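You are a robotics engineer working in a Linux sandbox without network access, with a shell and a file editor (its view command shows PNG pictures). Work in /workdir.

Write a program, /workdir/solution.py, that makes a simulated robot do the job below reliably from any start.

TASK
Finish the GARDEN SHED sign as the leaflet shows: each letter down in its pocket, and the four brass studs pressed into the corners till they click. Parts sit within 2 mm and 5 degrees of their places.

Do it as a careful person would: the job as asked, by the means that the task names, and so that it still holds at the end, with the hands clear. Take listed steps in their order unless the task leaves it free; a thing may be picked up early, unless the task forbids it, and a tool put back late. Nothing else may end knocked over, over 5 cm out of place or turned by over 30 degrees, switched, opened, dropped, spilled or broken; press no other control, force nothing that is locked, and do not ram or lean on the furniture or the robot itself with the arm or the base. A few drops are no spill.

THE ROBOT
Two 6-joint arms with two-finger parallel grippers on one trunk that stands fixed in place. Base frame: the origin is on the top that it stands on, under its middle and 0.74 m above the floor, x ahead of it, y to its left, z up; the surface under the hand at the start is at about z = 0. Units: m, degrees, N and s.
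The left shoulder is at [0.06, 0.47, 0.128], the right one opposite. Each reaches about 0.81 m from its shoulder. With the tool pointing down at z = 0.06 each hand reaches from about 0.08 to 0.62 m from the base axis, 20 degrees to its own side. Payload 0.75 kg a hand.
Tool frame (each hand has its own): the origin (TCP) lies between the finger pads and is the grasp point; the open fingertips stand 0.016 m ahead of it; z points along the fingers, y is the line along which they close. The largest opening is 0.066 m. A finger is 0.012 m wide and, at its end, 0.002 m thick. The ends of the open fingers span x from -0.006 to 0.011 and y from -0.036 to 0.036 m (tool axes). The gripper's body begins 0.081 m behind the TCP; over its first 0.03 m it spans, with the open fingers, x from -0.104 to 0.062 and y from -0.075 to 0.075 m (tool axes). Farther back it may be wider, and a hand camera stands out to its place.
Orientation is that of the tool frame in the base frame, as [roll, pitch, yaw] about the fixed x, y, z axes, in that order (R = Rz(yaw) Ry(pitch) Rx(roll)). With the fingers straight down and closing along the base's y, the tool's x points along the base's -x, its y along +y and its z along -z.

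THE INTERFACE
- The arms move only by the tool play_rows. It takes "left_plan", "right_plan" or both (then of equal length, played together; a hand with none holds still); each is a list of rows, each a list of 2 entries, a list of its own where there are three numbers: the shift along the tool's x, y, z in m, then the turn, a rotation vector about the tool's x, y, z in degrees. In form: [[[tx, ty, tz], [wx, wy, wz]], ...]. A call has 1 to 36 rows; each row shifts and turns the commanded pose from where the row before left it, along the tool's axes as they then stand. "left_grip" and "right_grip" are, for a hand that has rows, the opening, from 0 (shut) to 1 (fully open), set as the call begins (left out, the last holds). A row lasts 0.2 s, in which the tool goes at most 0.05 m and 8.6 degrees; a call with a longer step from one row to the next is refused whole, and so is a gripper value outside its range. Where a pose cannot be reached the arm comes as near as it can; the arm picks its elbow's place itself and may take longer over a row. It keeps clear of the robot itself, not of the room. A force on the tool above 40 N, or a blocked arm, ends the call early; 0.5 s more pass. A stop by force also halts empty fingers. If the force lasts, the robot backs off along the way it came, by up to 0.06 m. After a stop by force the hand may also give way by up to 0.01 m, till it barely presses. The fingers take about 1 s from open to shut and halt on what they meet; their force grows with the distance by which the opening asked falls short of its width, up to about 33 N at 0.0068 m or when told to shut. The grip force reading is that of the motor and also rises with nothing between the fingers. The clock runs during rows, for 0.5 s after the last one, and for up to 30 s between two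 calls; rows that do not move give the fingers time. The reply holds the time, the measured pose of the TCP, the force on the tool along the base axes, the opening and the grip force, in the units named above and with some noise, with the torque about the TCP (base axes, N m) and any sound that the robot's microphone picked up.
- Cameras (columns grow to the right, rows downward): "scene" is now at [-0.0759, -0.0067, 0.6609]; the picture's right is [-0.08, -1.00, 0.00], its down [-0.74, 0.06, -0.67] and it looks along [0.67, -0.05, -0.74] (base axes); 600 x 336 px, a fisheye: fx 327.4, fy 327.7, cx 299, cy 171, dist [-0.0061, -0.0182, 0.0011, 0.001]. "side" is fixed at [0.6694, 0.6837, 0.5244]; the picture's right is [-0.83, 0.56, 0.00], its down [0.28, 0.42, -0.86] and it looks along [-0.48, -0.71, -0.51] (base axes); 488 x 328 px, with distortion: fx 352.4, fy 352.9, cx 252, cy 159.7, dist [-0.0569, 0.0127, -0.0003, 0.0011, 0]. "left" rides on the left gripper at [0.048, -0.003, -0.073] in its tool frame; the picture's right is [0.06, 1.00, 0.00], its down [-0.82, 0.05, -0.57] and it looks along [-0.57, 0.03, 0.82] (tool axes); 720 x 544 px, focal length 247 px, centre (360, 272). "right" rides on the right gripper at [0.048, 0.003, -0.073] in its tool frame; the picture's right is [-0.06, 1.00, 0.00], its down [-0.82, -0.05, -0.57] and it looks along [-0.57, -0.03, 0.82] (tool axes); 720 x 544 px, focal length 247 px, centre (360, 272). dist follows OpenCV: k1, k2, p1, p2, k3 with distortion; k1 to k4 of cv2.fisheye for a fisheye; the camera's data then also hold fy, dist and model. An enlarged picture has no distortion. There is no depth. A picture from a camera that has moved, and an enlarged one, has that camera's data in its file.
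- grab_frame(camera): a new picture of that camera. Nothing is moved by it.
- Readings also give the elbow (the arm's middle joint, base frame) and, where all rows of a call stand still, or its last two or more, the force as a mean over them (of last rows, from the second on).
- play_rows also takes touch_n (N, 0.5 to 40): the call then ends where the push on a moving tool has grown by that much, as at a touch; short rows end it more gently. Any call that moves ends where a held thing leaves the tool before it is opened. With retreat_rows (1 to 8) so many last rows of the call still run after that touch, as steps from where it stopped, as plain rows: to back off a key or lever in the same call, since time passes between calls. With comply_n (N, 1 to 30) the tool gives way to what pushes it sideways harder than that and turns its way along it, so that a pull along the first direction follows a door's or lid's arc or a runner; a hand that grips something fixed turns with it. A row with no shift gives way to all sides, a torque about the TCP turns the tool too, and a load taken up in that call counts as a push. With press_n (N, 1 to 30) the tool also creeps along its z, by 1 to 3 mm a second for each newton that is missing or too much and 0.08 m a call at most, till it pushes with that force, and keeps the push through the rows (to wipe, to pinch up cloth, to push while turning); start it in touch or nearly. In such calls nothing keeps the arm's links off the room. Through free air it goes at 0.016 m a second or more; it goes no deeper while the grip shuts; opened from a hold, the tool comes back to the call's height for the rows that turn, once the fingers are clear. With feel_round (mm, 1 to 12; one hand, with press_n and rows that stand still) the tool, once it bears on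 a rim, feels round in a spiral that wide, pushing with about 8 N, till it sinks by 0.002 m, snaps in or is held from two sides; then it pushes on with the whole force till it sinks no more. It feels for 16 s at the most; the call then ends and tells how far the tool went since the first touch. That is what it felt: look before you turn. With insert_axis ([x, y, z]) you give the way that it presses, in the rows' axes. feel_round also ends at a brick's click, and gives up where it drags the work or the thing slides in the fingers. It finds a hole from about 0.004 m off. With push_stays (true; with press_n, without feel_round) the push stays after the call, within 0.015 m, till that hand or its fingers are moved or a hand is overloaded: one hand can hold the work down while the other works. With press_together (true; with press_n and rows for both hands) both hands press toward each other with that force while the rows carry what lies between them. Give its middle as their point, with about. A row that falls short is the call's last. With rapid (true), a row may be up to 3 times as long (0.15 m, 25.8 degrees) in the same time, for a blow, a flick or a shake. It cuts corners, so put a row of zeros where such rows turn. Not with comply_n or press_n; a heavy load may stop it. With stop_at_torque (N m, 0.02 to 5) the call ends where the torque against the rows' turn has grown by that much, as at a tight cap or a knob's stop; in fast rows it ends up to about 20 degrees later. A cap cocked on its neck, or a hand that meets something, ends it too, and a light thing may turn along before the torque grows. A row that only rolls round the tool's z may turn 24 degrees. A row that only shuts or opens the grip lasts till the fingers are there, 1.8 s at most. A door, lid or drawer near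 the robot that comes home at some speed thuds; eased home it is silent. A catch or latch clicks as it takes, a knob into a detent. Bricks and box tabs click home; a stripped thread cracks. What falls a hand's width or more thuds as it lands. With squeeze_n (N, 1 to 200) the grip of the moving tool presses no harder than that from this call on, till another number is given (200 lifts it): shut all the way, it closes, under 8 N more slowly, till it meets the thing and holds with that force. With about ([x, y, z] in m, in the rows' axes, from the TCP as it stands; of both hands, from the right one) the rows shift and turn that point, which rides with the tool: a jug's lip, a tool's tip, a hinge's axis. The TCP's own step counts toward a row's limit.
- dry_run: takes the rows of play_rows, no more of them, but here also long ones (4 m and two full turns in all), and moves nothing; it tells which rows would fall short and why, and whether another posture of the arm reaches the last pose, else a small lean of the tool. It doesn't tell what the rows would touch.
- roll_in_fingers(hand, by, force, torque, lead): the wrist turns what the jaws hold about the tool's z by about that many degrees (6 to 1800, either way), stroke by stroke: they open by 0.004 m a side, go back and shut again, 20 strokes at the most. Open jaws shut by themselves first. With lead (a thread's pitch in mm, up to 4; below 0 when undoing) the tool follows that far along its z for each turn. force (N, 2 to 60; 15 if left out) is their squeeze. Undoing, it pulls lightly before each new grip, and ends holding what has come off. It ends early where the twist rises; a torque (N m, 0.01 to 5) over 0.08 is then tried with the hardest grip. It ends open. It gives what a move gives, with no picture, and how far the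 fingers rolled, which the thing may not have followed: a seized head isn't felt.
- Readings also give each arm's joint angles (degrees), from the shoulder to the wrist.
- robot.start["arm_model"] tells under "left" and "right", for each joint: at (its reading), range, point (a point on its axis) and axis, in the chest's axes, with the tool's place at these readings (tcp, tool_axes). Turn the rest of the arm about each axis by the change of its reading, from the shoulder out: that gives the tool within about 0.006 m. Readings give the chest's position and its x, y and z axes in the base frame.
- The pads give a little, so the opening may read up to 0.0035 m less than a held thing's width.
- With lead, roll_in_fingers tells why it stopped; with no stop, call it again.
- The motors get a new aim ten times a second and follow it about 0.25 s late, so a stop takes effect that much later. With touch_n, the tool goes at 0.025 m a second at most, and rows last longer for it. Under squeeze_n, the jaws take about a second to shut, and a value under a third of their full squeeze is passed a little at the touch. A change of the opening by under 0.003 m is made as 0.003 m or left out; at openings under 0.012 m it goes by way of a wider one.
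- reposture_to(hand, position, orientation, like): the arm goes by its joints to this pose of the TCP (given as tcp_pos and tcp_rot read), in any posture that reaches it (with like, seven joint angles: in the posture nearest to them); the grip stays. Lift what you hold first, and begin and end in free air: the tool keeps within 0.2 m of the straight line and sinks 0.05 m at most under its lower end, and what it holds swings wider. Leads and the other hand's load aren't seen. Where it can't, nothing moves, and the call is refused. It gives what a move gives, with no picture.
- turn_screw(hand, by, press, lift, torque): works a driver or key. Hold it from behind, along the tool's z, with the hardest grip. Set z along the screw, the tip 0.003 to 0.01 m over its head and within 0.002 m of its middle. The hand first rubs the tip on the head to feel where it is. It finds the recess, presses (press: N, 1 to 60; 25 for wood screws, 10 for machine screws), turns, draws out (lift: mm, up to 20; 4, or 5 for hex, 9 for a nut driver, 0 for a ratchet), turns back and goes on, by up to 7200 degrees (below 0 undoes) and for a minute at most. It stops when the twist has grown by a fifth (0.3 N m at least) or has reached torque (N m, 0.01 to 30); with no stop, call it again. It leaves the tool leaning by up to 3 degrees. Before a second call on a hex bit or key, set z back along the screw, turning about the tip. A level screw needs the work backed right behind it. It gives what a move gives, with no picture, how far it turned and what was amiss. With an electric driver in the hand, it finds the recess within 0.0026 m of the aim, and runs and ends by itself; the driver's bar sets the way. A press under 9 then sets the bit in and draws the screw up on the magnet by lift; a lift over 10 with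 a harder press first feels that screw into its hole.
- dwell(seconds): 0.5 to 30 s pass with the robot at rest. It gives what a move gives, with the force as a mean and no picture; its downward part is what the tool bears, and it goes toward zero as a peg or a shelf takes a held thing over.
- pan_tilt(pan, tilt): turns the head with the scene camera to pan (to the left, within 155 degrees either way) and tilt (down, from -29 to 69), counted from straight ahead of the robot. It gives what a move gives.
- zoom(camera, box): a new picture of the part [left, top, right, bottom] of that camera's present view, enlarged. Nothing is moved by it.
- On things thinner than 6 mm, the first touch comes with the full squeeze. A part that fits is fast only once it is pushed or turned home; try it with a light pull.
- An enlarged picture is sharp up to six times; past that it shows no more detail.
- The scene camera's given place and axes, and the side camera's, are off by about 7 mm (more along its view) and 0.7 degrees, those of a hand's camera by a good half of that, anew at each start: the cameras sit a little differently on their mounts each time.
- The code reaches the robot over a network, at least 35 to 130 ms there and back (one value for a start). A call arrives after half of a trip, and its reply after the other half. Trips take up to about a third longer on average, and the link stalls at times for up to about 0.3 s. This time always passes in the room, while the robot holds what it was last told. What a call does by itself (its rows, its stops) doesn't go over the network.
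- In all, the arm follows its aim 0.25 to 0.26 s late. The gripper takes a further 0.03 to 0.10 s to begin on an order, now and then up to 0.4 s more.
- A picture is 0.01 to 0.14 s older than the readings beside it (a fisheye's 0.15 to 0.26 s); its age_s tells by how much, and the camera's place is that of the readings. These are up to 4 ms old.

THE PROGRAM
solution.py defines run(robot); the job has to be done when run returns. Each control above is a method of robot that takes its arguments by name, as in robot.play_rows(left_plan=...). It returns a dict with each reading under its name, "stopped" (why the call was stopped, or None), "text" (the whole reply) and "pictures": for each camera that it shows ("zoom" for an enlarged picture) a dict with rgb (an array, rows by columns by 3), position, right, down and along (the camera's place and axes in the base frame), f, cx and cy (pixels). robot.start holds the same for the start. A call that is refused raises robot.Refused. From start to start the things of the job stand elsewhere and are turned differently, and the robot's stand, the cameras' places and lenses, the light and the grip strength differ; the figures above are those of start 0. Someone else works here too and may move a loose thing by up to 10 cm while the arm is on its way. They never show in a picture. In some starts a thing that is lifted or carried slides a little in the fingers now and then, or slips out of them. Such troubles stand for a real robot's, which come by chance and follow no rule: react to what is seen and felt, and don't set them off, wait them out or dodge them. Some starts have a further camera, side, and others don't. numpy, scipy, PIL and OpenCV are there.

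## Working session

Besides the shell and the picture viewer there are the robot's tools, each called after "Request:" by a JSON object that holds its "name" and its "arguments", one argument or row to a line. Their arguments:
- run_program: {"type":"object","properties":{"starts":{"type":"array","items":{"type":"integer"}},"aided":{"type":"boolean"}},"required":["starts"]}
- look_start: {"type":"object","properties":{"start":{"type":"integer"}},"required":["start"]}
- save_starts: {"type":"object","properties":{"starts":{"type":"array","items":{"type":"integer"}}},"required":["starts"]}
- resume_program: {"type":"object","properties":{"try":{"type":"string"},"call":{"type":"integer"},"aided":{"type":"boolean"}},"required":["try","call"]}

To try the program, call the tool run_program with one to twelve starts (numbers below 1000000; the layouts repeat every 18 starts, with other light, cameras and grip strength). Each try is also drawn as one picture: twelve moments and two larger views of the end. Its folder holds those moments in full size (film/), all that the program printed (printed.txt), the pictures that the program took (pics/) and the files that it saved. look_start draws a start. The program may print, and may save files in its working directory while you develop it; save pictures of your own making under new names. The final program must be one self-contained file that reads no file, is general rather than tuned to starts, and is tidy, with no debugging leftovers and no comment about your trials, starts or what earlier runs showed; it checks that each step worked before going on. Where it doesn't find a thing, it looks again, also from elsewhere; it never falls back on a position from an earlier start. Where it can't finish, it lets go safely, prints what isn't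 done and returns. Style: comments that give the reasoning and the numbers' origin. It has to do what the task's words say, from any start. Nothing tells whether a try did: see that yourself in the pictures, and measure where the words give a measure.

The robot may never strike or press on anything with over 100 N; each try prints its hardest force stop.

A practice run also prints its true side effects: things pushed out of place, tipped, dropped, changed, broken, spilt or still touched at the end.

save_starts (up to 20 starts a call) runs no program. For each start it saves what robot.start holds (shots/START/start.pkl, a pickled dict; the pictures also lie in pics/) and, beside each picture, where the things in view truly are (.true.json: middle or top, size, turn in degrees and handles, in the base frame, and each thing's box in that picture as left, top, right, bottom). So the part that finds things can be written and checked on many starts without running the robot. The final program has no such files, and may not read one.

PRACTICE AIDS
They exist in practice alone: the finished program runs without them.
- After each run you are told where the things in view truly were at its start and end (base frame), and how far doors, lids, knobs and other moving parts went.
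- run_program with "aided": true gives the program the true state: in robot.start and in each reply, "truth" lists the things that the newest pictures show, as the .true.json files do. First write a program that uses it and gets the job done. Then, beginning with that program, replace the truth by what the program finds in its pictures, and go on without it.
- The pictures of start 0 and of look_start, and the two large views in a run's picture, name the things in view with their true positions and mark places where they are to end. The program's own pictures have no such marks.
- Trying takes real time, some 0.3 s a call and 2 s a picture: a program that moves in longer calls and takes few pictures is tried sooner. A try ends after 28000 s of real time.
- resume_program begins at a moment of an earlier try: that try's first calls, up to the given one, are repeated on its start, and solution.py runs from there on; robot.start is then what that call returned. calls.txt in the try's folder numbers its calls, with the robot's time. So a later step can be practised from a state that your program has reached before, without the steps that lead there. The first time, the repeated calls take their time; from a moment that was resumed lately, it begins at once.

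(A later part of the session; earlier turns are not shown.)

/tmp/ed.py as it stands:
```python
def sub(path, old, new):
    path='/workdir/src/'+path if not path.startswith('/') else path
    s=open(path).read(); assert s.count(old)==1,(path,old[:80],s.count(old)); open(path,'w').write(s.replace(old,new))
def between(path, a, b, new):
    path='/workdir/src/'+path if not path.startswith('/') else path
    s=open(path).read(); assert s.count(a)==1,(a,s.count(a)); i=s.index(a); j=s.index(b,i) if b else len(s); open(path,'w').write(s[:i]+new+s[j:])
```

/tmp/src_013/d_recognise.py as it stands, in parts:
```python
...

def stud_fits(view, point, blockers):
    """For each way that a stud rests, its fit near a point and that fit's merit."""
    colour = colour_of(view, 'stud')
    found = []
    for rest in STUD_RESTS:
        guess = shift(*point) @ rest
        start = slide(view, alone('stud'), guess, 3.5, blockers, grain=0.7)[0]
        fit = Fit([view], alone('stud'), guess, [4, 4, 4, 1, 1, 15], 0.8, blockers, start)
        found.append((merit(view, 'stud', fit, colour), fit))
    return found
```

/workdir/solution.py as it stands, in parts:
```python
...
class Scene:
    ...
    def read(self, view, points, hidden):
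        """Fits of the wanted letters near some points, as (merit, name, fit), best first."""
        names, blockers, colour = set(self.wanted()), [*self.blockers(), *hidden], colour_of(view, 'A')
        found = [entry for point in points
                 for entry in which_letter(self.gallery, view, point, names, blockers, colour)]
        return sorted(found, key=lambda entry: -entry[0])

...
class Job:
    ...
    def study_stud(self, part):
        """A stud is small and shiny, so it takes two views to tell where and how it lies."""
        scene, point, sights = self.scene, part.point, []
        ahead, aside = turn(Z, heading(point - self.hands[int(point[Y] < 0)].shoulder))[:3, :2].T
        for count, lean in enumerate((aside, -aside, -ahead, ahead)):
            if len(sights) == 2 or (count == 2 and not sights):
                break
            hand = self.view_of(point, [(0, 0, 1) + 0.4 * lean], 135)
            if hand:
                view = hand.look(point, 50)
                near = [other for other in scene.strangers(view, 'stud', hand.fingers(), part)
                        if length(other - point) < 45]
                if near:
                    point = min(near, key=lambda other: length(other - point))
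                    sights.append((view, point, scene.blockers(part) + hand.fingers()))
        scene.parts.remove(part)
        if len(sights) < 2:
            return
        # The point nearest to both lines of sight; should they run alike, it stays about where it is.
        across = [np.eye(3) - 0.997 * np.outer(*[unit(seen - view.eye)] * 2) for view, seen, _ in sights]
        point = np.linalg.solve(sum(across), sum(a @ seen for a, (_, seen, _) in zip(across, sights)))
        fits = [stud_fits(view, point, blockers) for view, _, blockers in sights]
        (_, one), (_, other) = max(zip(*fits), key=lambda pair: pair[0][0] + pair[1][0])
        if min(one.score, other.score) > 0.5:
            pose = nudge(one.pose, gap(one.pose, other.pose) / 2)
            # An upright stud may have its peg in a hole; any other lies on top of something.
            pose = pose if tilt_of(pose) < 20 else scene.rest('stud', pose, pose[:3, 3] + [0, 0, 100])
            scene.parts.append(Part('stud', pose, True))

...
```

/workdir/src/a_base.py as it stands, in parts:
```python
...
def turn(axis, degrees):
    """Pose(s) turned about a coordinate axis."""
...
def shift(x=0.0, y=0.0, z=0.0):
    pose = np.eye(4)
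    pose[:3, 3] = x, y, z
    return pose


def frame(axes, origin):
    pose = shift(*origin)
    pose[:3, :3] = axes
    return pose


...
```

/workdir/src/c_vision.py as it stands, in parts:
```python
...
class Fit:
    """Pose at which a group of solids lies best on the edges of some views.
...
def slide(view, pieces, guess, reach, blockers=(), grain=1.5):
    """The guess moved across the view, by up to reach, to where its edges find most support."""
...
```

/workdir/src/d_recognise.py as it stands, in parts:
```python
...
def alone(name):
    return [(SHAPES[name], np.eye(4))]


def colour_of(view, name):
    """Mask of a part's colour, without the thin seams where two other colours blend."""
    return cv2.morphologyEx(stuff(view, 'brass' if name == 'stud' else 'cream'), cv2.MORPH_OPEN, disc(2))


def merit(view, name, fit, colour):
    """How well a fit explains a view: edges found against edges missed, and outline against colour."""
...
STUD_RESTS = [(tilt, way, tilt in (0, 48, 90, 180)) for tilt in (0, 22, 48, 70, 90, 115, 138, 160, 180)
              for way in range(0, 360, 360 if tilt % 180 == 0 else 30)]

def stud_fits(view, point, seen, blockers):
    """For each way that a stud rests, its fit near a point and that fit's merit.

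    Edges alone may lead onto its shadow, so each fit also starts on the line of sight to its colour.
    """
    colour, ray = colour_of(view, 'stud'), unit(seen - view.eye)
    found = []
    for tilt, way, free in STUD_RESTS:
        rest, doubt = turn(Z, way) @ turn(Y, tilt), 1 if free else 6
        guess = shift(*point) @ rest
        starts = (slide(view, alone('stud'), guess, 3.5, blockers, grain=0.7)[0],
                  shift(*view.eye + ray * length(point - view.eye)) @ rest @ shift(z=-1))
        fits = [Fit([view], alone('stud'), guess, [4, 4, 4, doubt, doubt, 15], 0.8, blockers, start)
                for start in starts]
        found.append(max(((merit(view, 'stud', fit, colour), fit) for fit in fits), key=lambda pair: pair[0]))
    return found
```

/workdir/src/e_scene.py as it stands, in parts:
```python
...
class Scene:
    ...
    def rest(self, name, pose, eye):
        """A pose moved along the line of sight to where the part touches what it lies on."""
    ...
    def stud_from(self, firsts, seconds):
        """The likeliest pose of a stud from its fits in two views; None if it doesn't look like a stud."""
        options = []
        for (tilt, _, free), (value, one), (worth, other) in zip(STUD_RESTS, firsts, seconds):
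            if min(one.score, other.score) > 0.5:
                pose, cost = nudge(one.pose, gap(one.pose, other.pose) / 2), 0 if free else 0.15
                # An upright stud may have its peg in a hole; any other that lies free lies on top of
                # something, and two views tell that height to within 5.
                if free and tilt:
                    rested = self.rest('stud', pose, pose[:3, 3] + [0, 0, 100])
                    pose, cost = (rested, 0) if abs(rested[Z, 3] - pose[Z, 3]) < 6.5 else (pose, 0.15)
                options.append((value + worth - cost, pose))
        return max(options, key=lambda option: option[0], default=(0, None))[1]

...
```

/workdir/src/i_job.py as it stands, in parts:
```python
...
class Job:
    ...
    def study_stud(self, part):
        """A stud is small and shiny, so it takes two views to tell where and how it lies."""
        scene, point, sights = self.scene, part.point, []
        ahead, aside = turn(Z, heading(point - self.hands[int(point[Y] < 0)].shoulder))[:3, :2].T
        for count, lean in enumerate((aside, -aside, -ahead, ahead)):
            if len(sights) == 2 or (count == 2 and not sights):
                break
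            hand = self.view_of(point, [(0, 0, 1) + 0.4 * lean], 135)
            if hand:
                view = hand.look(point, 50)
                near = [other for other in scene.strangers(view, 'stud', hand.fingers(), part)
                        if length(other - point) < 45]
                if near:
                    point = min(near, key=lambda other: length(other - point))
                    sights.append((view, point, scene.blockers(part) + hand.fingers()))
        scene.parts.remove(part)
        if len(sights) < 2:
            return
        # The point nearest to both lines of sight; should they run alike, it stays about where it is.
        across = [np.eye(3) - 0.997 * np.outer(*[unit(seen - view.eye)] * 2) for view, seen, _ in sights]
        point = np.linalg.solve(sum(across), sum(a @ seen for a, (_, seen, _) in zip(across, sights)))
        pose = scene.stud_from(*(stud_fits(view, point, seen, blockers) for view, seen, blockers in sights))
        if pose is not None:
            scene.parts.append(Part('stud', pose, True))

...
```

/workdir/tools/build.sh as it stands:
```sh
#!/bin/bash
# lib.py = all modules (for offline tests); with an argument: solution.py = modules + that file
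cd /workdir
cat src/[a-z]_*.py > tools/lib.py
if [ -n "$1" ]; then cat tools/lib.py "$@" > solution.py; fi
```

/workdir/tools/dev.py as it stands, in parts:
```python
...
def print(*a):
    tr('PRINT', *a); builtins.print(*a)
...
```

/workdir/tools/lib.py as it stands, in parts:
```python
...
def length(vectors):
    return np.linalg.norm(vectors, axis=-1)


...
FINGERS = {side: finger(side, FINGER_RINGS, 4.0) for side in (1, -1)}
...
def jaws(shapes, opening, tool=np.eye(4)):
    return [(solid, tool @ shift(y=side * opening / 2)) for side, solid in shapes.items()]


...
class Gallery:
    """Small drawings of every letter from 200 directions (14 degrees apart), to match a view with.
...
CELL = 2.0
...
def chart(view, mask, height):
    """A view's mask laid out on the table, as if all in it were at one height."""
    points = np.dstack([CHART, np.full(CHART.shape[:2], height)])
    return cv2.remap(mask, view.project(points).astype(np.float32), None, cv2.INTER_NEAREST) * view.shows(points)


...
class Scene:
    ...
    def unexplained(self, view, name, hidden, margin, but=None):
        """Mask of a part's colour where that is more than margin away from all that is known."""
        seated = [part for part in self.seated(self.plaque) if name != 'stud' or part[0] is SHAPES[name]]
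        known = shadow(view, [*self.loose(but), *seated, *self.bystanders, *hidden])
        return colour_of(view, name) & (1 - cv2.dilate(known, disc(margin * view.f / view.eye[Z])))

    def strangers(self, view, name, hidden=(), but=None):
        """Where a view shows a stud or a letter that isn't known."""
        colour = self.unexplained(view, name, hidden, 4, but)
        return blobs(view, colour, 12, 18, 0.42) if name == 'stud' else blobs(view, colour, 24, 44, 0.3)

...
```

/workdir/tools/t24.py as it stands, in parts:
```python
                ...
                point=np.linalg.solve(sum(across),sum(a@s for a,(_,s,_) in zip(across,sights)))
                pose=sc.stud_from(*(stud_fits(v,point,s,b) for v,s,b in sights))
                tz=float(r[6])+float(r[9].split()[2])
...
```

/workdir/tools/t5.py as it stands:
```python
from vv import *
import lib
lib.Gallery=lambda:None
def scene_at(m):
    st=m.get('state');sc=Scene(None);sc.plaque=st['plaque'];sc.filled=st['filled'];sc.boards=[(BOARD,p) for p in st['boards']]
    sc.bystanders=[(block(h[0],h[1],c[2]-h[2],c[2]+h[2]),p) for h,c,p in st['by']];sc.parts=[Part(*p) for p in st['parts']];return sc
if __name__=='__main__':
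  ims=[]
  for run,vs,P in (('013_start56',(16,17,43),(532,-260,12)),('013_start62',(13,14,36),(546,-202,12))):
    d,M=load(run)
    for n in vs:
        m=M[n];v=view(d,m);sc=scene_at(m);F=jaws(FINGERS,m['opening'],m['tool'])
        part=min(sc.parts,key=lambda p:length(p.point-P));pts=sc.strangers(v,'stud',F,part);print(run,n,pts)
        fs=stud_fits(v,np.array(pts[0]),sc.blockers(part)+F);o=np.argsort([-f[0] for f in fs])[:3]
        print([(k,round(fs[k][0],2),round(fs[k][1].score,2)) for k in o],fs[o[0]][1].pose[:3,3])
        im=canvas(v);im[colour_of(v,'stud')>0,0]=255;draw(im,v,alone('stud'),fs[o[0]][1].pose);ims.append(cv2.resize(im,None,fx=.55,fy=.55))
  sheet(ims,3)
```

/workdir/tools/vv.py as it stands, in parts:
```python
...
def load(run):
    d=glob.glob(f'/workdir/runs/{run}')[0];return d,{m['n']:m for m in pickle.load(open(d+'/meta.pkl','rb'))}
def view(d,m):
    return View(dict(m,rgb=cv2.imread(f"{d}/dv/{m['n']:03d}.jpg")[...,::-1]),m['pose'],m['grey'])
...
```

```bash
cd /tmp; cat > e1.py <<'EOF'
from ed import *
between('d_recognise.py','def stud_fits(',None,'''def stud_fits(view, point, blockers):
    """For each way that a stud rests, its fit near a point and that fit's merit."""
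    colour = colour_of(view, 'stud')

    def fitted(tilt, way, free, middle=None):
        guess, doubt = shift(*point) @ turn(Z, way) @ turn(Y, tilt), 1 if free else 6
        if middle is None:
            start = slide(view, alone('stud'), guess, 3.5, blockers, grain=0.7)[0]
        else:
            start = frame(guess[:3, :3], middle)
        fit = Fit([view], alone('stud'), guess, [4, 4, 4, doubt, doubt, 15], 0.8, blockers, start)
        return merit(view, 'stud', fit, colour), fit

    def best(pairs):
        return max(pairs, key=lambda pair: pair[0])

    found = [fitted(*rest) for rest in STUD_RESTS]
    # Edges alone may lead a fit onto the stud's shadow, so each also starts from the head of the best one.
    head = best(found)[1].pose[:3, 3]
    return [best([pair, fitted(*rest, head)]) if rest[2] else pair for pair, rest in zip(found, STUD_RESTS)]
''')
sub('i_job.py','stud_fits(view, point, seen, blockers) for view, seen, blockers in sights','stud_fits(view, point, blockers) for view, _, blockers in sights')
sub('e_scene.py','''                    pose, cost = (rested, 0) if abs(rested[Z, 3] - pose[Z, 3]) < 6.5 else (pose, 0.15)
''','''                    miss = abs(rested[Z, 3] - pose[Z, 3])
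                    pose, cost = rested if miss < 6.5 else pose, np.clip(0.03 * (miss - 2), 0, 0.15)
''')
sub('/workdir/tools/t24.py','stud_fits(v,point,s,b)','stud_fits(v,point,b)')
sub('/workdir/tools/t25.py','stud_fits(v,point,s,b)','stud_fits(v,point,b)')
EOF
python e1.py; cd /workdir; tools/build.sh; time python tools/t25.py
```

```text
[ 481.74 -205.81   15.81]
(0, 0, True) [(0.11, 0.89, 45, array([ 481.5, -204.1,   18.5])), (0.14, 0.95, 46, array([ 480.6, -202.6,   18.7]))]
(180, 0, True) [(0.13, 0.71, 142, array([ 481.3, -203.9,   18.9])), (0.07, 0.67, 143, array([ 480.8, -202.9,   19.3]))]
(48, 30, True) [(0.01, 0.76, 55, array([ 481.5, -204.1,   18.6])), (0.02, 0.76, 54, array([ 480.3, -202.1,   17. ]))]
(0, 0, True) [(0.11, 0.89, 45, array([ 481.5, -204.1,   18.5])), (0.14, 0.95, 46, array([ 480.6, -202.6,   18.7]))]
(180, 0, True) [(0.13, 0.71, 142, array([ 481.3, -203.9,   18.9])), (0.07, 0.67, 143, array([ 480.8, -202.9,   19.3]))]
[ 482.64 -194.83   19.7 ]
(22, 300, False) [(0.12, 0.87, 58, array([ 482. , -194.7,   18.8])), (0.21, 0.94, 73, array([ 481.2, -192.9,   20.4]))]
(22, 330, False) [(0.07, 0.77, 64, array([ 481.8, -194.6,   19.2])), (0.21, 0.94, 73, array([ 481. , -193.1,   20.7]))]
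(0, 0, True) [(0.13, 0.92, 50, array([ 481.9, -194.5,   19.4])), (0.15, 0.97, 51, array([ 481.5, -193.4,   20.4]))]
(0, 0, True) [(0.13, 0.92, 50, array([ 481.9, -194.5,   19.4])), (0.15, 0.97, 51, array([ 481.5, -193.4,   20.4]))]
(180, 0, True) [(0.06, 0.66, 144, array([ 481.8, -194.3,   20. ])), (0.18, 0.76, 144, array([ 481.6, -193.4,   20.7]))]
real	0m11.901s
user	0m11.631s
sys	0m0.259s
```

```bash
cd /workdir; export OMP_NUM_THREADS=1 OPENBLAS_NUM_THREADS=1; (python tools/t24.py 0 > /tmp/t24_0.txt 2>&1 & python tools/t24.py 1 > /tmp/t24_1.txt 2>&1; wait); cat /tmp/t24_?.txt | wc -l; cat /tmp/t24_?.txt | awk '{d=$4-$11;e=$7-$11;z=$9-$13;if(d*d>36||e*e>36||z*z>4)print}'; cat /tmp/t24_?.txt | awk '{print int($4/10+0.5)*10}' | sort -n | uniq -c
```

```text
109
1004 182 true 116 z39 was 48 91 47.4 now 117 -10 36.3 7s
1004 186 true 117 z39 was 48 -4 47.4 now 117 -10 37.0 8s
1004 190 true 117 z39 was 48 -60 47.4 now 117 -10 37.3 8s
1004 194 true 117 z39 was 48 173 47.4 now 117 -10 36.9 8s
1004 202 true 117 z39 was 48 -61 47.5 now 117 -10 37.3 7s
1004 206 true 117 z39 was 48 175 47.3 now 117 -10 37.7 8s
1005 16 true 0 z20 was 180 63 24.9 now 0 87 18.6 6s
1005 134 true 144 z38 was 90 -171 45.6 now 143 -79 35.9 8s
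1005 138 true 144 z38 was 48 98 47.1 now 144 -81 36.4 8s
1010 158 true 162 z13 was 180 122 8.1 now 180 77 8.0 5s
     18 0
     37 50
     26 90
      6 120
      2 140
      1 160
     19 180
```

```bash
cd /workdir; tools/build.sh tools/dev.py tools/drop.py; python -c "import ast;ast.parse(open('solution.py').read())"; cat tools/sum.py
```

```text
import sys,glob,re
import numpy as np
def vec(s): return np.array(s.split(),float)
for pat in sys.argv[1:]:
  for d in sorted(glob.glob(f'/workdir/runs/{pat}*')):
    L=open(d+'/trace.txt').read().split('\n');out=[];cur=None;low=[];F=0;ph=0;notes=[]
    for l in L:
        m=re.match(r'\s*(\d+)\s+(\d+) v(\d+)\s+(.*)',l)
        if not m:
            if l.strip(): notes.append(l[:150])
            continue
        c,t,v,x=m.groups();w=x.split()
        if w[0]=='TAKE': out.append(f"{w[1][0]}{w[2][0] if w[2]!='stud' else 'o'}{re.search(r' t(\d+)',x)[1].replace('0','',1) if re.search(r' t(\d+)',x)[1]=='0' else re.search(r' t(\d+)',x)[1]}")
        if w[0]=='DROP': out[-1]+='#'
        if w[0]=='PUT': out[-1]+='v'
        if w[0]=='INSERT': out[-1]+='>';n=0
        if w[0]=='move':
            f=vec(re.search(r'F \[(.*)\]',x)[1]);F=max(F,np.linalg.norm(f))
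            if w[1]=='15': out[-1]+='.'
        if w[0]=='IN':
            out[-1]=out[-1][:-1]
            if float(w[2])>1: out[-1]+=f'(proud {w[2]})'
        if w[0]=='pressed': out[-1]+='P' if w[1]=='True' else 'p!'
        if w[0]=='refit' and float(w[2])<.7: low.append(f'v{v}:{w[1]}{w[2]}')
        if w[0]=='STUDY' and x.endswith('->'+' '*0) or x.endswith('-> '): ph+=1
        if w[0]=='PRINT' and 'finished' not in x and 'forced' not in x: notes.append(f'c{c} v{v} {x[6:130]}')
        if w[0]=='!' and 'snap' not in x and 'so far' not in x and 'thud' not in x and 'stopped' not in x: notes.append(f'c{c} v{v} {x[:130]}')
        if w[0]=='END': end=f'{t}s real {w[2]}'
    print(d.split('/')[-1],end if 'END' in ''.join(L[-3:]) else 'running',f'F{F:.0f} phantoms {ph}',' '.join(out),'LOW' if low else '',' '.join(low[:8]))
    for n in notes[:14]: print('     ',n)
```

Request:
{"name": "run_program", "arguments": {
  "starts": [1004,1005,1016,1017,1018,1019],
  "aided": true
}}

```text
start 1004: the program ran to its end; ended at 1394 s after 847 calls; force stops 0; side effects: none; picture: runs/022_start1004/film.png
truly, at the start (base frame, m): shed plaque middle [0.357, -0.094, 0.014], turned 171.0 degrees; cut g letter middle [0.341, -0.274, 0.026], turned -59.0 degrees; cut a letter middle [0.407, 0.227, 0.026], turned 103.0 degrees; cut r letter middle [0.295, 0.312, 0.026], turned 65.0 degrees; cut d letter middle [0.443, -0.304, 0.026], turned -16.0 degrees; cut e letter middle [0.369, 0.157, 0.026], turned -89.0 degrees; cut n letter middle [0.269, 0.169, 0.026], turned -43.0 degrees; cut s letter middle [0.273, -0.251, 0.022], turned 39.0 degrees; cut h letter middle [0.382, -0.415, 0.026], turned -130.0 degrees; cut e letter middle [0.29, -0.38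, 0.026], turned -94.0 degrees; cut d letter middle [0.458, 0.288, 0.026], turned -109.0 degrees; brass corner stud middle [0.549, 0.232, 0.009], turned 17.0 degrees; brass corner stud middle [0.485, 0.193, 0.02], turned -90.0 degrees; brass corner stud middle [0.518, -0.251, 0.009], turned -76.0 degrees; brass corner stud middle [0.405, -0.25, 0.009], turned -121.0 degrees; letter board middle [0.385, 0.234, 0.009], turned -90.0 degrees
truly, at the end (base frame, m): shed plaque middle [0.357, -0.094, 0.014], turned 171.0 degrees; cut g letter middle [0.459, -0.135, 0.029], turned 172.0 degrees; cut a letter middle [0.417, -0.128, 0.029], turned 171.0 degrees; cut r letter middle [0.374, -0.121, 0.029], turned 171.0 degrees; cut d letter middle [0.332, -0.115, 0.029], turned 171.0 degrees; cut e letter middle [0.343, -0.044, 0.029], turned 171.0 degrees; cut n letter middle [0.247, -0.102, 0.029], turned 171.0 degrees; cut s letter middle [0.428, -0.056, 0.029], turned -9.0 degrees; cut h letter middle [0.386, -0.05, 0.029], turned 171.0 degrees; cut e letter middle [0.29, -0.108, 0.029], turned 171.0 degrees; cut d letter middle [0.301, -0.037, 0.029], turned 171.0 degrees; brass corner stud middle [0.514, -0.044, 0.03], turned -57.0 degrees; brass corner stud middle [0.495, -0.168, 0.03], turned -98.0 degrees; brass corner stud middle [0.202, -0.123, 0.03], turned 66.0 degrees; brass corner stud middle [0.222, 0.002, 0.03], turned 82.0 degrees; blue t-shirt middle [0.36, -0.707, 0.011], its own corners (two of the hem, then the upper outer ends) [[0.314, -0.55, 0.009], [0.406, -0.55, 0.01], [0.46, -0.652, 0.01], [0.259, -0.652, 0.01]], the middle of its top edge [0.36, -0.524, 0.002], 29% lying open
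Trying again: forced slip
Trying again: no A can be reached
Trying again: the G is not where it was
Trying again: forced slip
Trying again: forced slip
Trying again: forced slip
The sign is finished.

start 1005: the program ran to its end; ended at 1219 s after 782 calls; force stops 0; side effects: none; picture: runs/022_start1005/film.png
truly, at the start (base frame, m): shed plaque middle [0.309, 0.037, 0.014], turned -25.0 degrees; cut g letter middle [0.365, -0.2, 0.026], turned -82.0 degrees; cut a letter middle [0.319, 0.367, 0.026], turned -87.0 degrees; cut r letter middle [0.226, 0.332, 0.017], turned -104.0 degrees; cut d letter middle [0.432, -0.24, 0.026], turned -96.0 degrees; cut e letter middle [0.388, 0.364, 0.026], turned 146.0 degrees; cut n letter middle [0.276, 0.254, 0.026], turned -77.0 degrees; cut s letter middle [0.509, -0.148, 0.018], turned 88.0 degrees; cut h letter middle [0.418, -0.31, 0.026], turned -158.0 degrees; cut e letter middle [0.296, -0.314, 0.026], turned 67.0 degrees; cut d letter middle [0.446, 0.296, 0.026], turned -20.0 degrees; brass corner stud middle [0.441, 0.421, 0.008], turned -131.0 degrees; brass corner stud middle [0.542, 0.322, 0.009], turned 165.0 degrees; brass corner stud middle [0.48, -0.2, 0.02], turned -90.0 degrees; brass corner stud middle [0.479, -0.352, 0.009], turned 43.0 degrees; letter board middle [0.38, 0.33, 0.009], turned -90.0 degrees
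truly, at the end (base frame, m): shed plaque middle [0.309, 0.037, 0.014], turned -25.0 degrees; cut g letter middle [0.221, 0.104, 0.029], turned -24.0 degrees; cut a letter middle [0.26, 0.086, 0.029], turned -25.0 degrees; cut r letter middle [0.299, 0.068, 0.029], turned -25.0 degrees; cut d letter middle [0.347, -0.034, 0.029], turned -25.0 degrees; cut e letter middle [0.377, 0.033, 0.029], turned -25.0 degrees; cut n letter middle [0.417, 0.014, 0.029], turned -24.0 degrees; cut s letter middle [0.23, 0.021, 0.029], turned -25.0 degrees; cut h letter middle [0.27, 0.003, 0.029], turned 155.0 degrees; cut e letter middle [0.308, -0.015, 0.029], turned -24.0 degrees; cut d letter middle [0.339, 0.05, 0.029], turned -24.0 degrees; brass corner stud middle [0.196, 0.146, 0.03], turned -33.0 degrees; brass corner stud middle [0.465, 0.023, 0.03], turned 62.0 degrees; brass corner stud middle [0.143, 0.032, 0.03], turned -34.0 degrees; brass corner stud middle [0.413, -0.092, 0.03], turned -131.0 degrees; blue t-shirt middle [0.36, -0.607, 0.011], its own corners (two of the hem, then the upper outer ends) [[0.314, -0.45, 0.009], [0.406, -0.45, 0.01], [0.46, -0.552, 0.01], [0.259, -0.552, 0.01]], the middle of its top edge [0.36, -0.424, 0.002], 29% lying open
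Trying again: forced slip
Trying again: forced slip
Trying again: forced slip
The sign is finished.

start 1016: the program ran to its end; ended at 1056 s after 700 calls; force stops 0; side effects: none; picture: runs/022_start1016/film.png
truly, at the start (base frame, m): shed plaque middle [0.361, 0.026, 0.014], turned 6.0 degrees; cut g letter middle [0.274, -0.222, 0.026], turned 17.0 degrees; cut a letter middle [0.365, 0.314, 0.026], turned -155.0 degrees; cut r letter middle [0.518, 0.25, 0.018], turned 117.0 degrees; cut d letter middle [0.348, -0.244, 0.026], turned -73.0 degrees; cut e letter middle [0.48, 0.429, 0.019], turned -172.0 degrees; cut n letter middle [0.278, 0.304, 0.026], turned -40.0 degrees; cut s letter middle [0.266, -0.146, 0.017], turned 90.0 degrees; cut h letter middle [0.42, -0.306, 0.026], turned 19.0 degrees; cut e letter middle [0.338, -0.314, 0.026], turned 162.0 degrees; cut d letter middle [0.256, 0.382, 0.026], turned 73.0 degrees; brass corner stud middle [0.415, 0.246, 0.009], turned -97.0 degrees; brass corner stud middle [0.325, 0.247, 0.009], turned 98.0 degrees; brass corner stud middle [0.48, -0.2, 0.02], turned -90.0 degrees; brass corner stud middle [0.549, -0.209, 0.009], turned 116.0 degrees; letter board middle [0.38, 0.335, 0.009], turned -90.0 degrees
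truly, at the end (base frame, m): shed plaque middle [0.361, 0.026, 0.014], turned 6.0 degrees; cut g letter middle [0.252, 0.038, 0.029], turned 7.0 degrees; cut a letter middle [0.294, 0.043, 0.029], turned 6.0 degrees; cut r letter middle [0.338, 0.047, 0.029], turned 7.0 degrees; cut d letter middle [0.431, -0.014, 0.029], turned 6.0 degrees; cut e letter middle [0.422, 0.057, 0.029], turned 6.0 degrees; cut n letter middle [0.465, 0.062, 0.029], turned 7.0 degrees; cut s letter middle [0.303, -0.029, 0.029], turned 6.0 degrees; cut h letter middle [0.346, -0.024, 0.029], turned -173.0 degrees; cut e letter middle [0.388, -0.019, 0.029], turned 7.0 degrees; cut d letter middle [0.38, 0.052, 0.029], turned 7.0 degrees; brass corner stud middle [0.503, 0.094, 0.03], turned 177.0 degrees; brass corner stud middle [0.208, 0.061, 0.03], turned 15.0 degrees; brass corner stud middle [0.223, -0.064, 0.03], turned -44.0 degrees; brass corner stud middle [0.517, -0.031, 0.03], turned -38.0 degrees; blue t-shirt middle [0.36, -0.607, 0.011], its own corners (two of the hem, then the upper outer ends) [[0.314, -0.45, 0.009], [0.406, -0.45, 0.01], [0.46, -0.552, 0.01], [0.259, -0.552, 0.01]], the middle of its top edge [0.36, -0.424, 0.002], 29% lying open
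Trying again: forced slip
The sign is finished.

start 1017: the program ran to its end; ended at 1426 s after 870 calls; force stops 0; side effects: none; picture: runs/022_start1017/film.png
truly, at the start (base frame, m): shed plaque middle [0.418, -0.062, 0.014], turned -92.0 degrees; cut g letter middle [0.47, -0.432, 0.018], turned -90.0 degrees; cut a letter middle [0.362, 0.276, 0.026], turned -105.0 degrees; cut r letter middle [0.282, 0.28, 0.026], turned -88.0 degrees; cut d letter middle [0.362, -0.32, 0.026], turned -90.0 degrees; cut e letter middle [0.382, 0.16, 0.026], turned -19.0 degrees; cut n letter middle [0.253, 0.22, 0.026], turned 65.0 degrees; cut s letter middle [0.499, -0.28, 0.026], turned 165.0 degrees; cut h letter middle [0.373, -0.418, 0.026], turned 56.0 degrees; cut e letter middle [0.28, -0.402, 0.026], turned 39.0 degrees; cut d letter middle [0.425, 0.261, 0.026], turned 176.0 degrees; brass corner stud middle [0.556, 0.283, 0.009], turned -93.0 degrees; brass corner stud middle [0.489, 0.117, 0.009], turned -79.0 degrees; brass corner stud middle [0.254, -0.251, 0.009], turned -92.0 degrees; brass corner stud middle [0.48, -0.38, 0.02], turned -90.0 degrees; letter board middle [0.375, 0.235, 0.009], turned -93.0 degrees
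truly, at the end (base frame, m): shed plaque middle [0.419, -0.062, 0.014], turned -92.0 degrees; cut g letter middle [0.446, 0.045, 0.029], turned -92.0 degrees; cut a letter middle [0.445, 0.002, 0.029], turned -92.0 degrees; cut r letter middle [0.443, -0.041, 0.029], turned -92.0 degrees; cut d letter middle [0.442, -0.084, 0.029], turned -92.0 degrees; cut e letter middle [0.37, -0.082, 0.029], turned -91.0 degrees; cut n letter middle [0.44, -0.17, 0.029], turned -92.0 degrees; cut s letter middle [0.372, 0.004, 0.029], turned -92.0 degrees; cut h letter middle [0.371, -0.039, 0.029], turned -91.0 degrees; cut e letter middle [0.441, -0.127, 0.029], turned -92.0 degrees; cut d letter middle [0.369, -0.125, 0.029], turned -92.0 degrees; brass corner stud middle [0.349, 0.088, 0.03], turned 34.0 degrees; brass corner stud middle [0.475, 0.085, 0.03], turned -32.0 degrees; brass corner stud middle [0.34, -0.207, 0.03], turned -144.0 degrees; brass corner stud middle [0.466, -0.211, 0.03], turned 88.0 degrees; blue t-shirt middle [0.36, -0.707, 0.011], its own corners (two of the hem, then the upper outer ends) [[0.314, -0.55, 0.009], [0.406, -0.55, 0.01], [0.46, -0.652, 0.01], [0.259, -0.652, 0.01]], the middle of its top edge [0.36, -0.524, 0.002], 29% lying open
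Trying again: forced slip
Trying again: no R can be reached
Trying again: forced slip
Trying again: forced slip
Trying again: forced slip
Trying again: forced slip
The sign is finished.

start 1018: the program ran to its end; ended at 1226 s after 808 calls; force stops 0; side effects: none; picture: runs/022_start1018/film.png
truly, at the start (base frame, m): shed plaque middle [0.317, 0.035, 0.014], turned -98.0 degrees; cut g letter middle [0.47, -0.297, 0.026], turned -2.0 degrees; cut a letter middle [0.365, 0.37, 0.026], turned -102.0 degrees; cut r letter middle [0.298, 0.402, 0.026], turned -91.0 degrees; cut d letter middle [0.384, -0.219, 0.026], turned -14.0 degrees; cut e letter middle [0.447, 0.259, 0.026], turned 74.0 degrees; cut n letter middle [0.263, 0.333, 0.026], turned 83.0 degrees; cut s letter middle [0.293, -0.236, 0.026], turned 99.0 degrees; cut h letter middle [0.37, -0.28, 0.026], turned -79.0 degrees; cut e letter middle [0.294, -0.32, 0.026], turned -38.0 degrees; cut d letter middle [0.366, 0.252, 0.026], turned -66.0 degrees; brass corner stud middle [0.557, 0.396, 0.009], turned -92.0 degrees; brass corner stud middle [0.463, 0.46, 0.009], turned -2.0 degrees; brass corner stud middle [0.48, -0.2, 0.02], turned -90.0 degrees; brass corner stud middle [0.559, -0.181, 0.009], turned 88.0 degrees; letter board middle [0.38, 0.33, 0.009], turned -90.0 degrees
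truly, at the end (base frame, m): shed plaque middle [0.317, 0.035, 0.014], turned -98.0 degrees; cut g letter middle [0.355, 0.139, 0.029], turned -97.0 degrees; cut a letter middle [0.349, 0.096, 0.029], turned -98.0 degrees; cut r letter middle [0.344, 0.053, 0.029], turned -97.0 degrees; cut d letter middle [0.26, -0.022, 0.029], turned -98.0 degrees; cut e letter middle [0.267, 0.02, 0.029], turned -97.0 degrees; cut n letter middle [0.327, -0.075, 0.029], turned -98.0 degrees; cut s letter middle [0.278, 0.106, 0.029], turned 82.0 degrees; cut h letter middle [0.272, 0.063, 0.029], turned 82.0 degrees; cut e letter middle [0.332, -0.032, 0.029], turned -98.0 degrees; cut d letter middle [0.338, 0.01, 0.029], turned -98.0 degrees; brass corner stud middle [0.349, -0.118, 0.03], turned 171.0 degrees; brass corner stud middle [0.388, 0.175, 0.03], turned 45.0 degrees; brass corner stud middle [0.224, -0.102, 0.03], turned -68.0 degrees; brass corner stud middle [0.264, 0.192, 0.03], turned 132.0 degrees; blue t-shirt middle [0.36, -0.607, 0.011], its own corners (two of the hem, then the upper outer ends) [[0.314, -0.45, 0.009], [0.406, -0.45, 0.01], [0.46, -0.552, 0.01], [0.259, -0.552, 0.01]], the middle of its top edge [0.36, -0.424, 0.002], 29% lying open
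Trying again: the G is not where it was
Trying again: forced slip
Trying again: forced slip
Trying again: forced slip
Trying again: forced slip
Trying again: forced slip
The sign is finished.

start 1019: the program ran to its end; ended at 1406 s after 892 calls; force stops 0; side effects: none; picture: runs/022_start1019/film.png
truly, at the start (base frame, m): shed plaque middle [0.39, -0.055, 0.014], turned -90.0 degrees; cut g letter middle [0.521, -0.365, 0.02], turned -92.0 degrees; cut a letter middle [0.277, 0.319, 0.022], turned -129.0 degrees; cut r letter middle [0.368, 0.207, 0.026], turned -167.0 degrees; cut d letter middle [0.431, -0.263, 0.026], turned 91.0 degrees; cut e letter middle [0.431, 0.163, 0.026], turned -10.0 degrees; cut n letter middle [0.267, 0.213, 0.026], turned -176.0 degrees; cut s letter middle [0.295, -0.314, 0.026], turned -43.0 degrees; cut h letter middle [0.39, -0.345, 0.026], turned 19.0 degrees; cut e letter middle [0.29, -0.38, 0.026], turned -94.0 degrees; cut d letter middle [0.438, 0.288, 0.026], turned -43.0 degrees; brass corner stud middle [0.38, 0.126, 0.009], turned -170.0 degrees; brass corner stud middle [0.541, 0.173, 0.009], turned -115.0 degrees; brass corner stud middle [0.48, -0.3, 0.02], turned -90.0 degrees; brass corner stud middle [0.421, -0.452, 0.009], turned 36.0 degrees; letter board middle [0.38, 0.23, 0.009], turned -90.0 degrees
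truly, at the end (base frame, m): shed plaque middle [0.39, -0.055, 0.014], turned -90.0 degrees; cut g letter middle [0.414, 0.053, 0.029], turned -90.0 degrees; cut a letter middle [0.414, 0.01, 0.029], turned -89.0 degrees; cut r letter middle [0.414, -0.033, 0.029], turned -90.0 degrees; cut d letter middle [0.414, -0.076, 0.029], turned -90.0 degrees; cut e letter middle [0.342, -0.076, 0.029], turned -90.0 degrees; cut n letter middle [0.414, -0.162, 0.029], turned 90.0 degrees; cut s letter middle [0.342, 0.01, 0.029], turned -90.0 degrees; cut h letter middle [0.342, -0.033, 0.029], turned 90.0 degrees; cut e letter middle [0.414, -0.119, 0.029], turned -90.0 degrees; cut d letter middle [0.342, -0.119, 0.029], turned -90.0 degrees; brass corner stud middle [0.316, 0.093, 0.03], turned -36.0 degrees; brass corner stud middle [0.316, -0.203, 0.03], turned 53.0 degrees; brass corner stud middle [0.442, -0.203, 0.03], turned 178.0 degrees; brass corner stud middle [0.442, 0.093, 0.03], turned 114.0 degrees; blue t-shirt middle [0.36, -0.707, 0.011], its own corners (two of the hem, then the upper outer ends) [[0.315, -0.55, 0.009], [0.407, -0.549, 0.01], [0.46, -0.652, 0.01], [0.259, -0.652, 0.01]], the middle of its top edge [0.36, -0.524, 0.002], 29% lying open
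Trying again: forced slip
Trying again: forced slip
Trying again: forced slip
Trying again: the plaque is not where it was
Trying again: forced slip
Trying again: forced slip
Trying again: the left arm was stopped: stopped in row 7 (left hand): the held thing left the tool; the commanded pose is now the measured one
The sign is finished.
```

```bash
cd /workdir; python tools/sum.py 022; grep TILTS runs/022*/trace.txt; grep -n -B14 -A10 "no A can be" runs/022_start1004/trace.txt | cut -c1-260;  grep -n -B8 -A12 "no R can be" runs/022_start1017/trace.txt | cut -c1-260
```

```text
022_start1004 1393s real 1459 F16 phantoms 0 lAv# rA37>.. rG rG>. lRv rR>.. lN>.. rD>.. rE>. rH>. rS36># rS>. rE38>.. lD>.. ro>.P ro>.P lov ro># lo90v ro48># ro159v lo90v ro48>.(proud 1.1)P lo179v lo90v ro48>.P LOW v58:G0.26
      c111 v39 Trying again: no A can be reached
      c167 v58 Trying again: the G is not where it was
022_start1005 1219s real 1315 F16 phantoms 2 lA>.. rG>... lR89v lR>... lN>. lD>. lE>.. rH>.. rS46>... rE>. rD>. lo48># ro>.P ro180v ro90v lo48># lo89v lo48>#P ro180v ro90v ro48>.P lo180v lo90v lo48>.P  
022_start1016 1055s real 1163 F16 phantoms 0 lA>... rG>. lR44>. lN>....... lD>. lE29>.. rH>. rS40>. rE>. rD>. lo>.P lo># ro>.P lo89v lo90v lo48>.(proud 1.1)P ro180v ro90v ro48>.P  
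022_start1017 1425s real 1459 F16 phantoms 3 lA>. rG43v lG>. lR># lR90v rR>. lNv rN>.. rD># rD>... rE>.... rH># rH># rH25>.. rS># rS90v lS>.. lE>... lD>.... ro>.P ro>.P lo90v lo48>.P lo180v lo90v lo48>.P  
      c205 v68 Trying again: no R can be reached
022_start1018 1225s real 1339 F20 phantoms 0 lA>.. rG rG>. lR>.. lN>.. lD># rD90v lD>. rE>... rH># lH>..... rS># rS27># lS14>. lE>. rD># rD20>. ro>..P lo90v lo48>.P ro89v lo48>.(proud 1.3)P lo90v ro48>.P LOW v34:G0.17
      c94 v34 Trying again: the G is not where it was
022_start1019 1406s real 1516 F19 phantoms 0 lA33>.. rG34v lG>.. lR>.. lNv rN>... rD># rD22>.. rE>.. rH># rH>... rS># lS>. lE>.# rE71>. lD>. ro>.P lo90v ro90v lo48>.P lo180v# lo90 lo115v ro48>.P ro180v ro90v lo48>.P LOW v154:E0.67
      c502 v155 Trying again: the plaque is not where it was
      c731 v219 Trying again: the left arm was stopped: stopped in row 7 (left hand): the held thing left the tool; the commanded pose is no
runs/022_start1004/trace.txt: 847   1393 v250 TILTS []
runs/022_start1005/trace.txt: 782   1219 v230 TILTS []
runs/022_start1016/trace.txt: 700   1055 v214 TILTS []
runs/022_start1017/trace.txt: 870   1425 v255 TILTS []
runs/022_start1018/trace.txt: 808   1225 v231 TILTS []
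runs/022_start1019/trace.txt: 892   1406 v261 TILTS [('e', 180)]
9-  53    116 v21  STUDY stud [556.0 236.0 12.0 t0 az0 h0] -> stud[559.7 235.3 7.9 t179 az-121 h-180](truly brass  [-10.68  -3.3    1.1 ] t180 y17.0)
10-  53    116 v21    route A [416.7 232.9 26.0 t0 az0 h103] cost 1.94 left 34 lean 0
11-  53    116 v21  TAKE left A [416.7 232.9 26.0 t0 az0 h103] q [-34.  20.  99.  -1.  61. 131.] room [9.5]
12-  55    126 v22      refit A 0.84 n237 [ 0.72 -1.14 -0.13 -0.28  0.17 -0.6 ]
13-  58    131 v22        move 30 err [-0.32 -0.35 -0.31] F [ 1.2 -0.8  1.6]
14-  59    132 v22        grip 0 32.9
15-  61    134 v23      refit A 0.74 n227 [ 0.25  0.09  0.27 -0.43  0.85 -0.18]
16-  61    134 v23    taken w 32.9 vs plan [ 1.15 -0.03 -1.81 -0.17 -0.68  0.03]
17-  61    134 v23  PUT left A [130.0 0.0 9.0 t0 az0 h-72] lean 1 q [ -82.   32.   84.   -2.   65. -101.]
18-  62    137 v23  DROP A [349.8 131.5 73.4 t1 az87 h164]
19-  63    139 v23        grip 42 42.0
20-  64    140 v23        grip 0 0.0
21-  64    140 v23  PRINT Trying again: forced slip
22-  70    146 v24  SURVEY [364.3 -87.9 27.0 t0 az0 h171] filled 0 new:  gone: ['E'] real 157
23: 111    222 v39  PRINT Trying again: no A can be reached
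24- 117    229 v40  SURVEY [364.3 -87.9 27.0 t0 az0 h171] filled 0 new: A?[388.4 120.1 21.0 t39 az-88 h151] E?[385.0 144.7 17.4 t37 az-88 h-88] gone: [] real 223
25- 119    238 v41  STUDY A [388.4 120.1 21.0 t39 az-88 h151] -> A[391.3 115.2 17.5 t37 az-88 h91](truly cut a  [-9.31 -6.17 -0.49] t38 y92.0)
26- 121    241 v42  STUDY E [385.0 144.7 17.4 t37 az-88 h-88] -> E[385.8 144.3 17.6 t38 az-88 h-88](truly cut e  [-9.82 -5.27 -0.55] t38 y-88.0)
27- 121    241 v42    route A [391.3 115.2 17.5 t37 az-88 h91] cost 1.23 right 34 lean 37
28- 121    241 v42  TAKE right A [391.3 115.2 17.5 t37 az-88 h91] q [  57.   47.   62.   21.   39. -139.] room [3.8]
29- 126    259 v43      refit A 0.75 n248 [ 0.55  0.24 -0.93  0.52 -0.57 -0.11]
30- 129    263 v43        move 30 err [-0.42 -0.77 -0.29] F [-3.3 -6.5  0.9]
31- 130    264 v43        grip 0 32.9
32- 132    266 v44      refit A 0.77 n233 [ 0.21 -0.04  0.34  1.04  0.18  0.61]
33- 132    266 v44    taken w 32.9 vs plan [ 0.57 -0.16 -0.95  1.04 -0.69  0.04]
79- 151    281 v50  INSERT left R 2 lean 23 q [ -46.   51.   46.  -19.   70. -128.]
80- 152    284 v50  DROP R [421.7 119.3 104.6 t1 az-26 h-91]
81- 153    286 v50        grip 54 54.0
82- 154    287 v50        grip 0 0.0
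83- 154    287 v50  PRINT Trying again: forced slip
84- 160    293 v51  SURVEY [418.3 -50.4 27.0 t0 az0 h-92] filled 2 new: D?[417.6 142.3 19.8 t91 az-85 h-3] gone: [] real 290
85- 162    299 v52  STUDY D [417.6 142.3 19.8 t91 az-85 h-3] -> 
86- 168    310 v55  STUDY R [415.5 142.1 17.3 t90 az93 h164] -> 
87: 205    387 v68  PRINT Trying again: no R can be reached
88- 211    394 v69  SURVEY [418.3 -50.4 27.0 t0 az0 h-92] filled 2 new: D?[410.4 140.9 24.3 t93 az-87 h4] gone: [] real 364
89- 213    399 v70  STUDY D [410.4 140.9 24.3 t93 az-87 h4] -> R[415.0 143.9 17.2 t90 az93 h120](truly cut r  [ -0.   -12.93  -0.22] t90 y-178.0)
90- 213    399 v70    route R [415.0 143.9 17.2 t90 az93 h120] cost 7.27 left 18 lean 0
91- 213    399 v70  TAKE left R [415.0 143.9 17.2 t90 az93 h120] q [-42.  32.  78.  -2.  71. 136.] room [10.87]
92- 215    408 v71      refit R 0.82 n132 [ 0.07 -0.74 -0.72  0.35  0.49  0.2 ]
93- 218    413 v71        move 30 err [-0.11 -0.3   0.45] F [ 0.9 -0.8  3.5]
94- 219    414 v71        grip 0 16.8
95- 221    416 v72      refit R 0.86 n109 [ 0.02 -0.   -0.11 -0.18 -0.26  0.8 ]
96- 221    416 v72    taken w 16.8 vs plan [ 1.11  0.01 -1.29 -0.12  0.5  -0.82]
97- 221    416 v72  PUT left R [130.0 -75.0 17.8 t40 az-132 h48] lean 50 q [-65.  35.  90. -65.  53.  19.]
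98- 223    422 v73      refit R 0.82 n110 [-0.07 -0.23 -0.15  0.06 -0.18 -0.08]
99- 225    426 v73        move 25 err [0.73 0.43 0.78] F [-1.7  3.8  3.6]
```

```bash
cd /workdir; python tools/vv.py -s500 022_start1017 52 55 70; cat tools/t5.py | head -30; cat tools/vv.py
```

```text
from vv import *
import lib
lib.Gallery=lambda:None
def scene_at(m):
    st=m.get('state');sc=Scene(None);sc.plaque=st['plaque'];sc.filled=st['filled'];sc.boards=[(BOARD,p) for p in st['boards']]
    sc.bystanders=[(block(h[0],h[1],c[2]-h[2],c[2]+h[2]),p) for h,c,p in st['by']];sc.parts=[Part(*p) for p in st['parts']];return sc
if __name__=='__main__':
  ims=[]
  for run,vs,P in (('013_start56',(16,17,43),(532,-260,12)),('013_start62',(13,14,36),(546,-202,12))):
    d,M=load(run)
    for n in vs:
        m=M[n];v=view(d,m);sc=scene_at(m);F=jaws(FINGERS,m['opening'],m['tool'])
        part=min(sc.parts,key=lambda p:length(p.point-P));pts=sc.strangers(v,'stud',F,part);print(run,n,pts)
        fs=stud_fits(v,np.array(pts[0]),sc.blockers(part)+F);o=np.argsort([-f[0] for f in fs])[:3]
        print([(k,round(fs[k][0],2),round(fs[k][1].score,2)) for k in o],fs[o[0]][1].pose[:3,3])
        im=canvas(v);im[colour_of(v,'stud')>0,0]=255;draw(im,v,alone('stud'),fs[o[0]][1].pose);ims.append(cv2.resize(im,None,fx=.55,fy=.55))
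  sheet(ims,3)
"""vv.py RUN v1 v2 ... : sheet of logged views with what was fitted drawn in"""
from dbg import *
def load(run):
    d=glob.glob(f'/workdir/runs/{run}')[0];return d,{m['n']:m for m in pickle.load(open(d+'/meta.pkl','rb'))}
def view(d,m):
    return View(dict(m,rgb=cv2.imread(f"{d}/dv/{m['n']:03d}.jpg")[...,::-1]),m['pose'],m['grey'])
def render(d,m,size=400,over=True):
    v=view(d,m);im=canvas(v);B=jaws(FINGERS,m['opening'],m['tool']) if 'tool' in m else []
    if over:
        for n,p in m['drawn']: draw(im,v,[(PLAQUE if n=='plaque' else SHAPES[n],np.eye(4))],p,B)
        if m['hand']=='scene' and 'after' in m:
            for n,p,s in m['after']['parts']: draw(im,v,alone(n),p)
    k=size/im.shape[1];return label(cv2.resize(im,None,fx=k,fy=k,interpolation=cv2.INTER_AREA),f"{d[-7:]} v{m['n']} {m['hand']}")
if __name__=='__main__':
    ims=[];size=400;n=3;over=True
    for a in sys.argv[1:]:
        if a.startswith('-s'): size=int(a[2:]);n=max(1,1250//size)
        elif a=='-raw': over=False
        elif a.isdigit(): ims.append(render(d,M[int(a)],size,over))
        else: d,M=load(a)
    sheet(ims,min(n,len(ims)))
```

View /workdir/v/a.png

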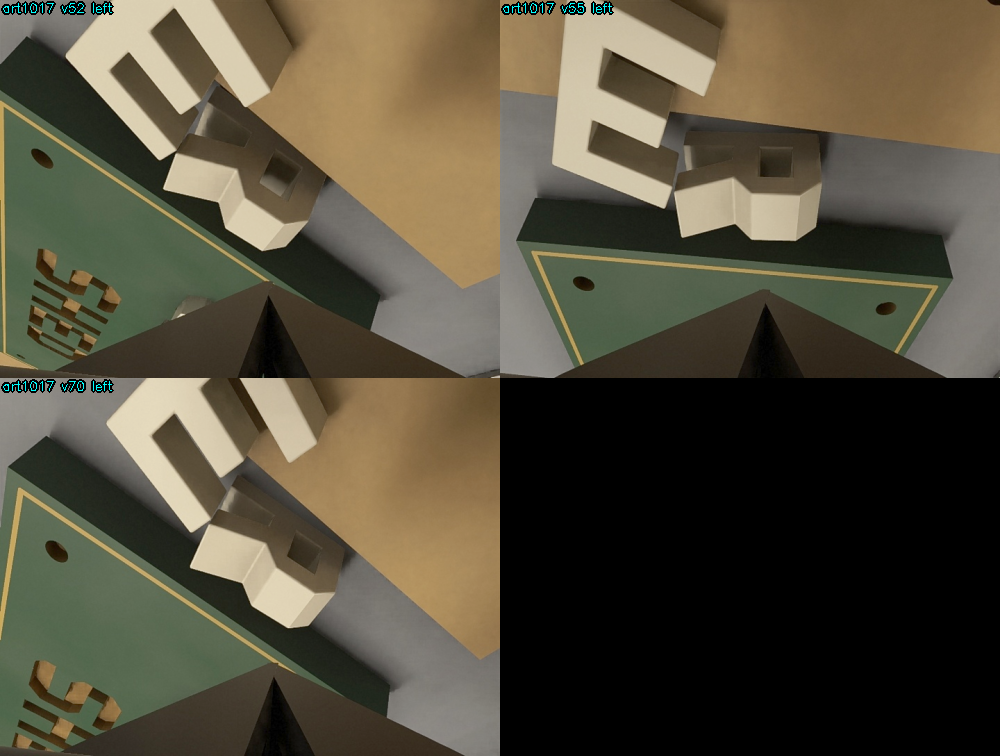

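```bash
cd /workdir; cat > tools/t26.py <<'EOF'
from vv import *
import lib
G=lib.Gallery()
from t5 import scene_at
d,M=load('022_start1017');P=np.array([416,142,18.])
for k in (52,55,70):
    m=M[k];v=view(d,m);sc=scene_at(m);sc.gallery=G;F=jaws(FINGERS,m['opening'],m['tool']);part=min(sc.parts,key=lambda p:length(p.point-P));sc.parts.remove(part)
    sc.bystanders=[]
    c=sc.unexplained(v,'A',F,4)
    den=cv2.GaussianBlur(chart(v,c,24).astype(np.float32),(0,0),44/4/CELL)
    print(k,den.max(),sc.strangers(v,'A',F),[(round(a,2),n,round(f.score,2)) for a,n,f in sc.read(v,[part.point],F)[:4]])
EOF
python tools/t26.py; grep -h "STUDY [A-Z] .*-> $" runs/0{13,15,19,20,21,22}_*/trace.txt | wc -l
```

```text
52 0.7291085 [array([418., 140.,  24.]), array([376., 154.,  24.])] [(np.float64(-0.22), 'E', np.float64(0.95)), (np.float64(-0.22), 'E', np.float64(0.95)), (np.float64(-0.84), 'E', np.float64(0.45)), (np.float64(-0.96), 'E', np.float64(0.41))]
55 0.68195915 [array([418., 140.,  24.]), array([372., 166.,  24.])] [(np.float64(-0.15), 'E', np.float64(0.91)), (np.float64(-0.15), 'E', np.float64(0.91)), (np.float64(-0.16), 'E', np.float64(0.91)), (np.float64(-0.84), 'E', np.float64(0.38))]
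70 0.7055733 [array([418., 142.,  24.]), array([380., 156.,  24.])] [(np.float64(-0.11), 'E', np.float64(0.91)), (np.float64(-0.59), 'E', np.float64(0.57)), (np.float64(-0.77), 'S', np.float64(0.56)), (np.float64(-0.78), 'S', np.float64(0.56))]
93
```

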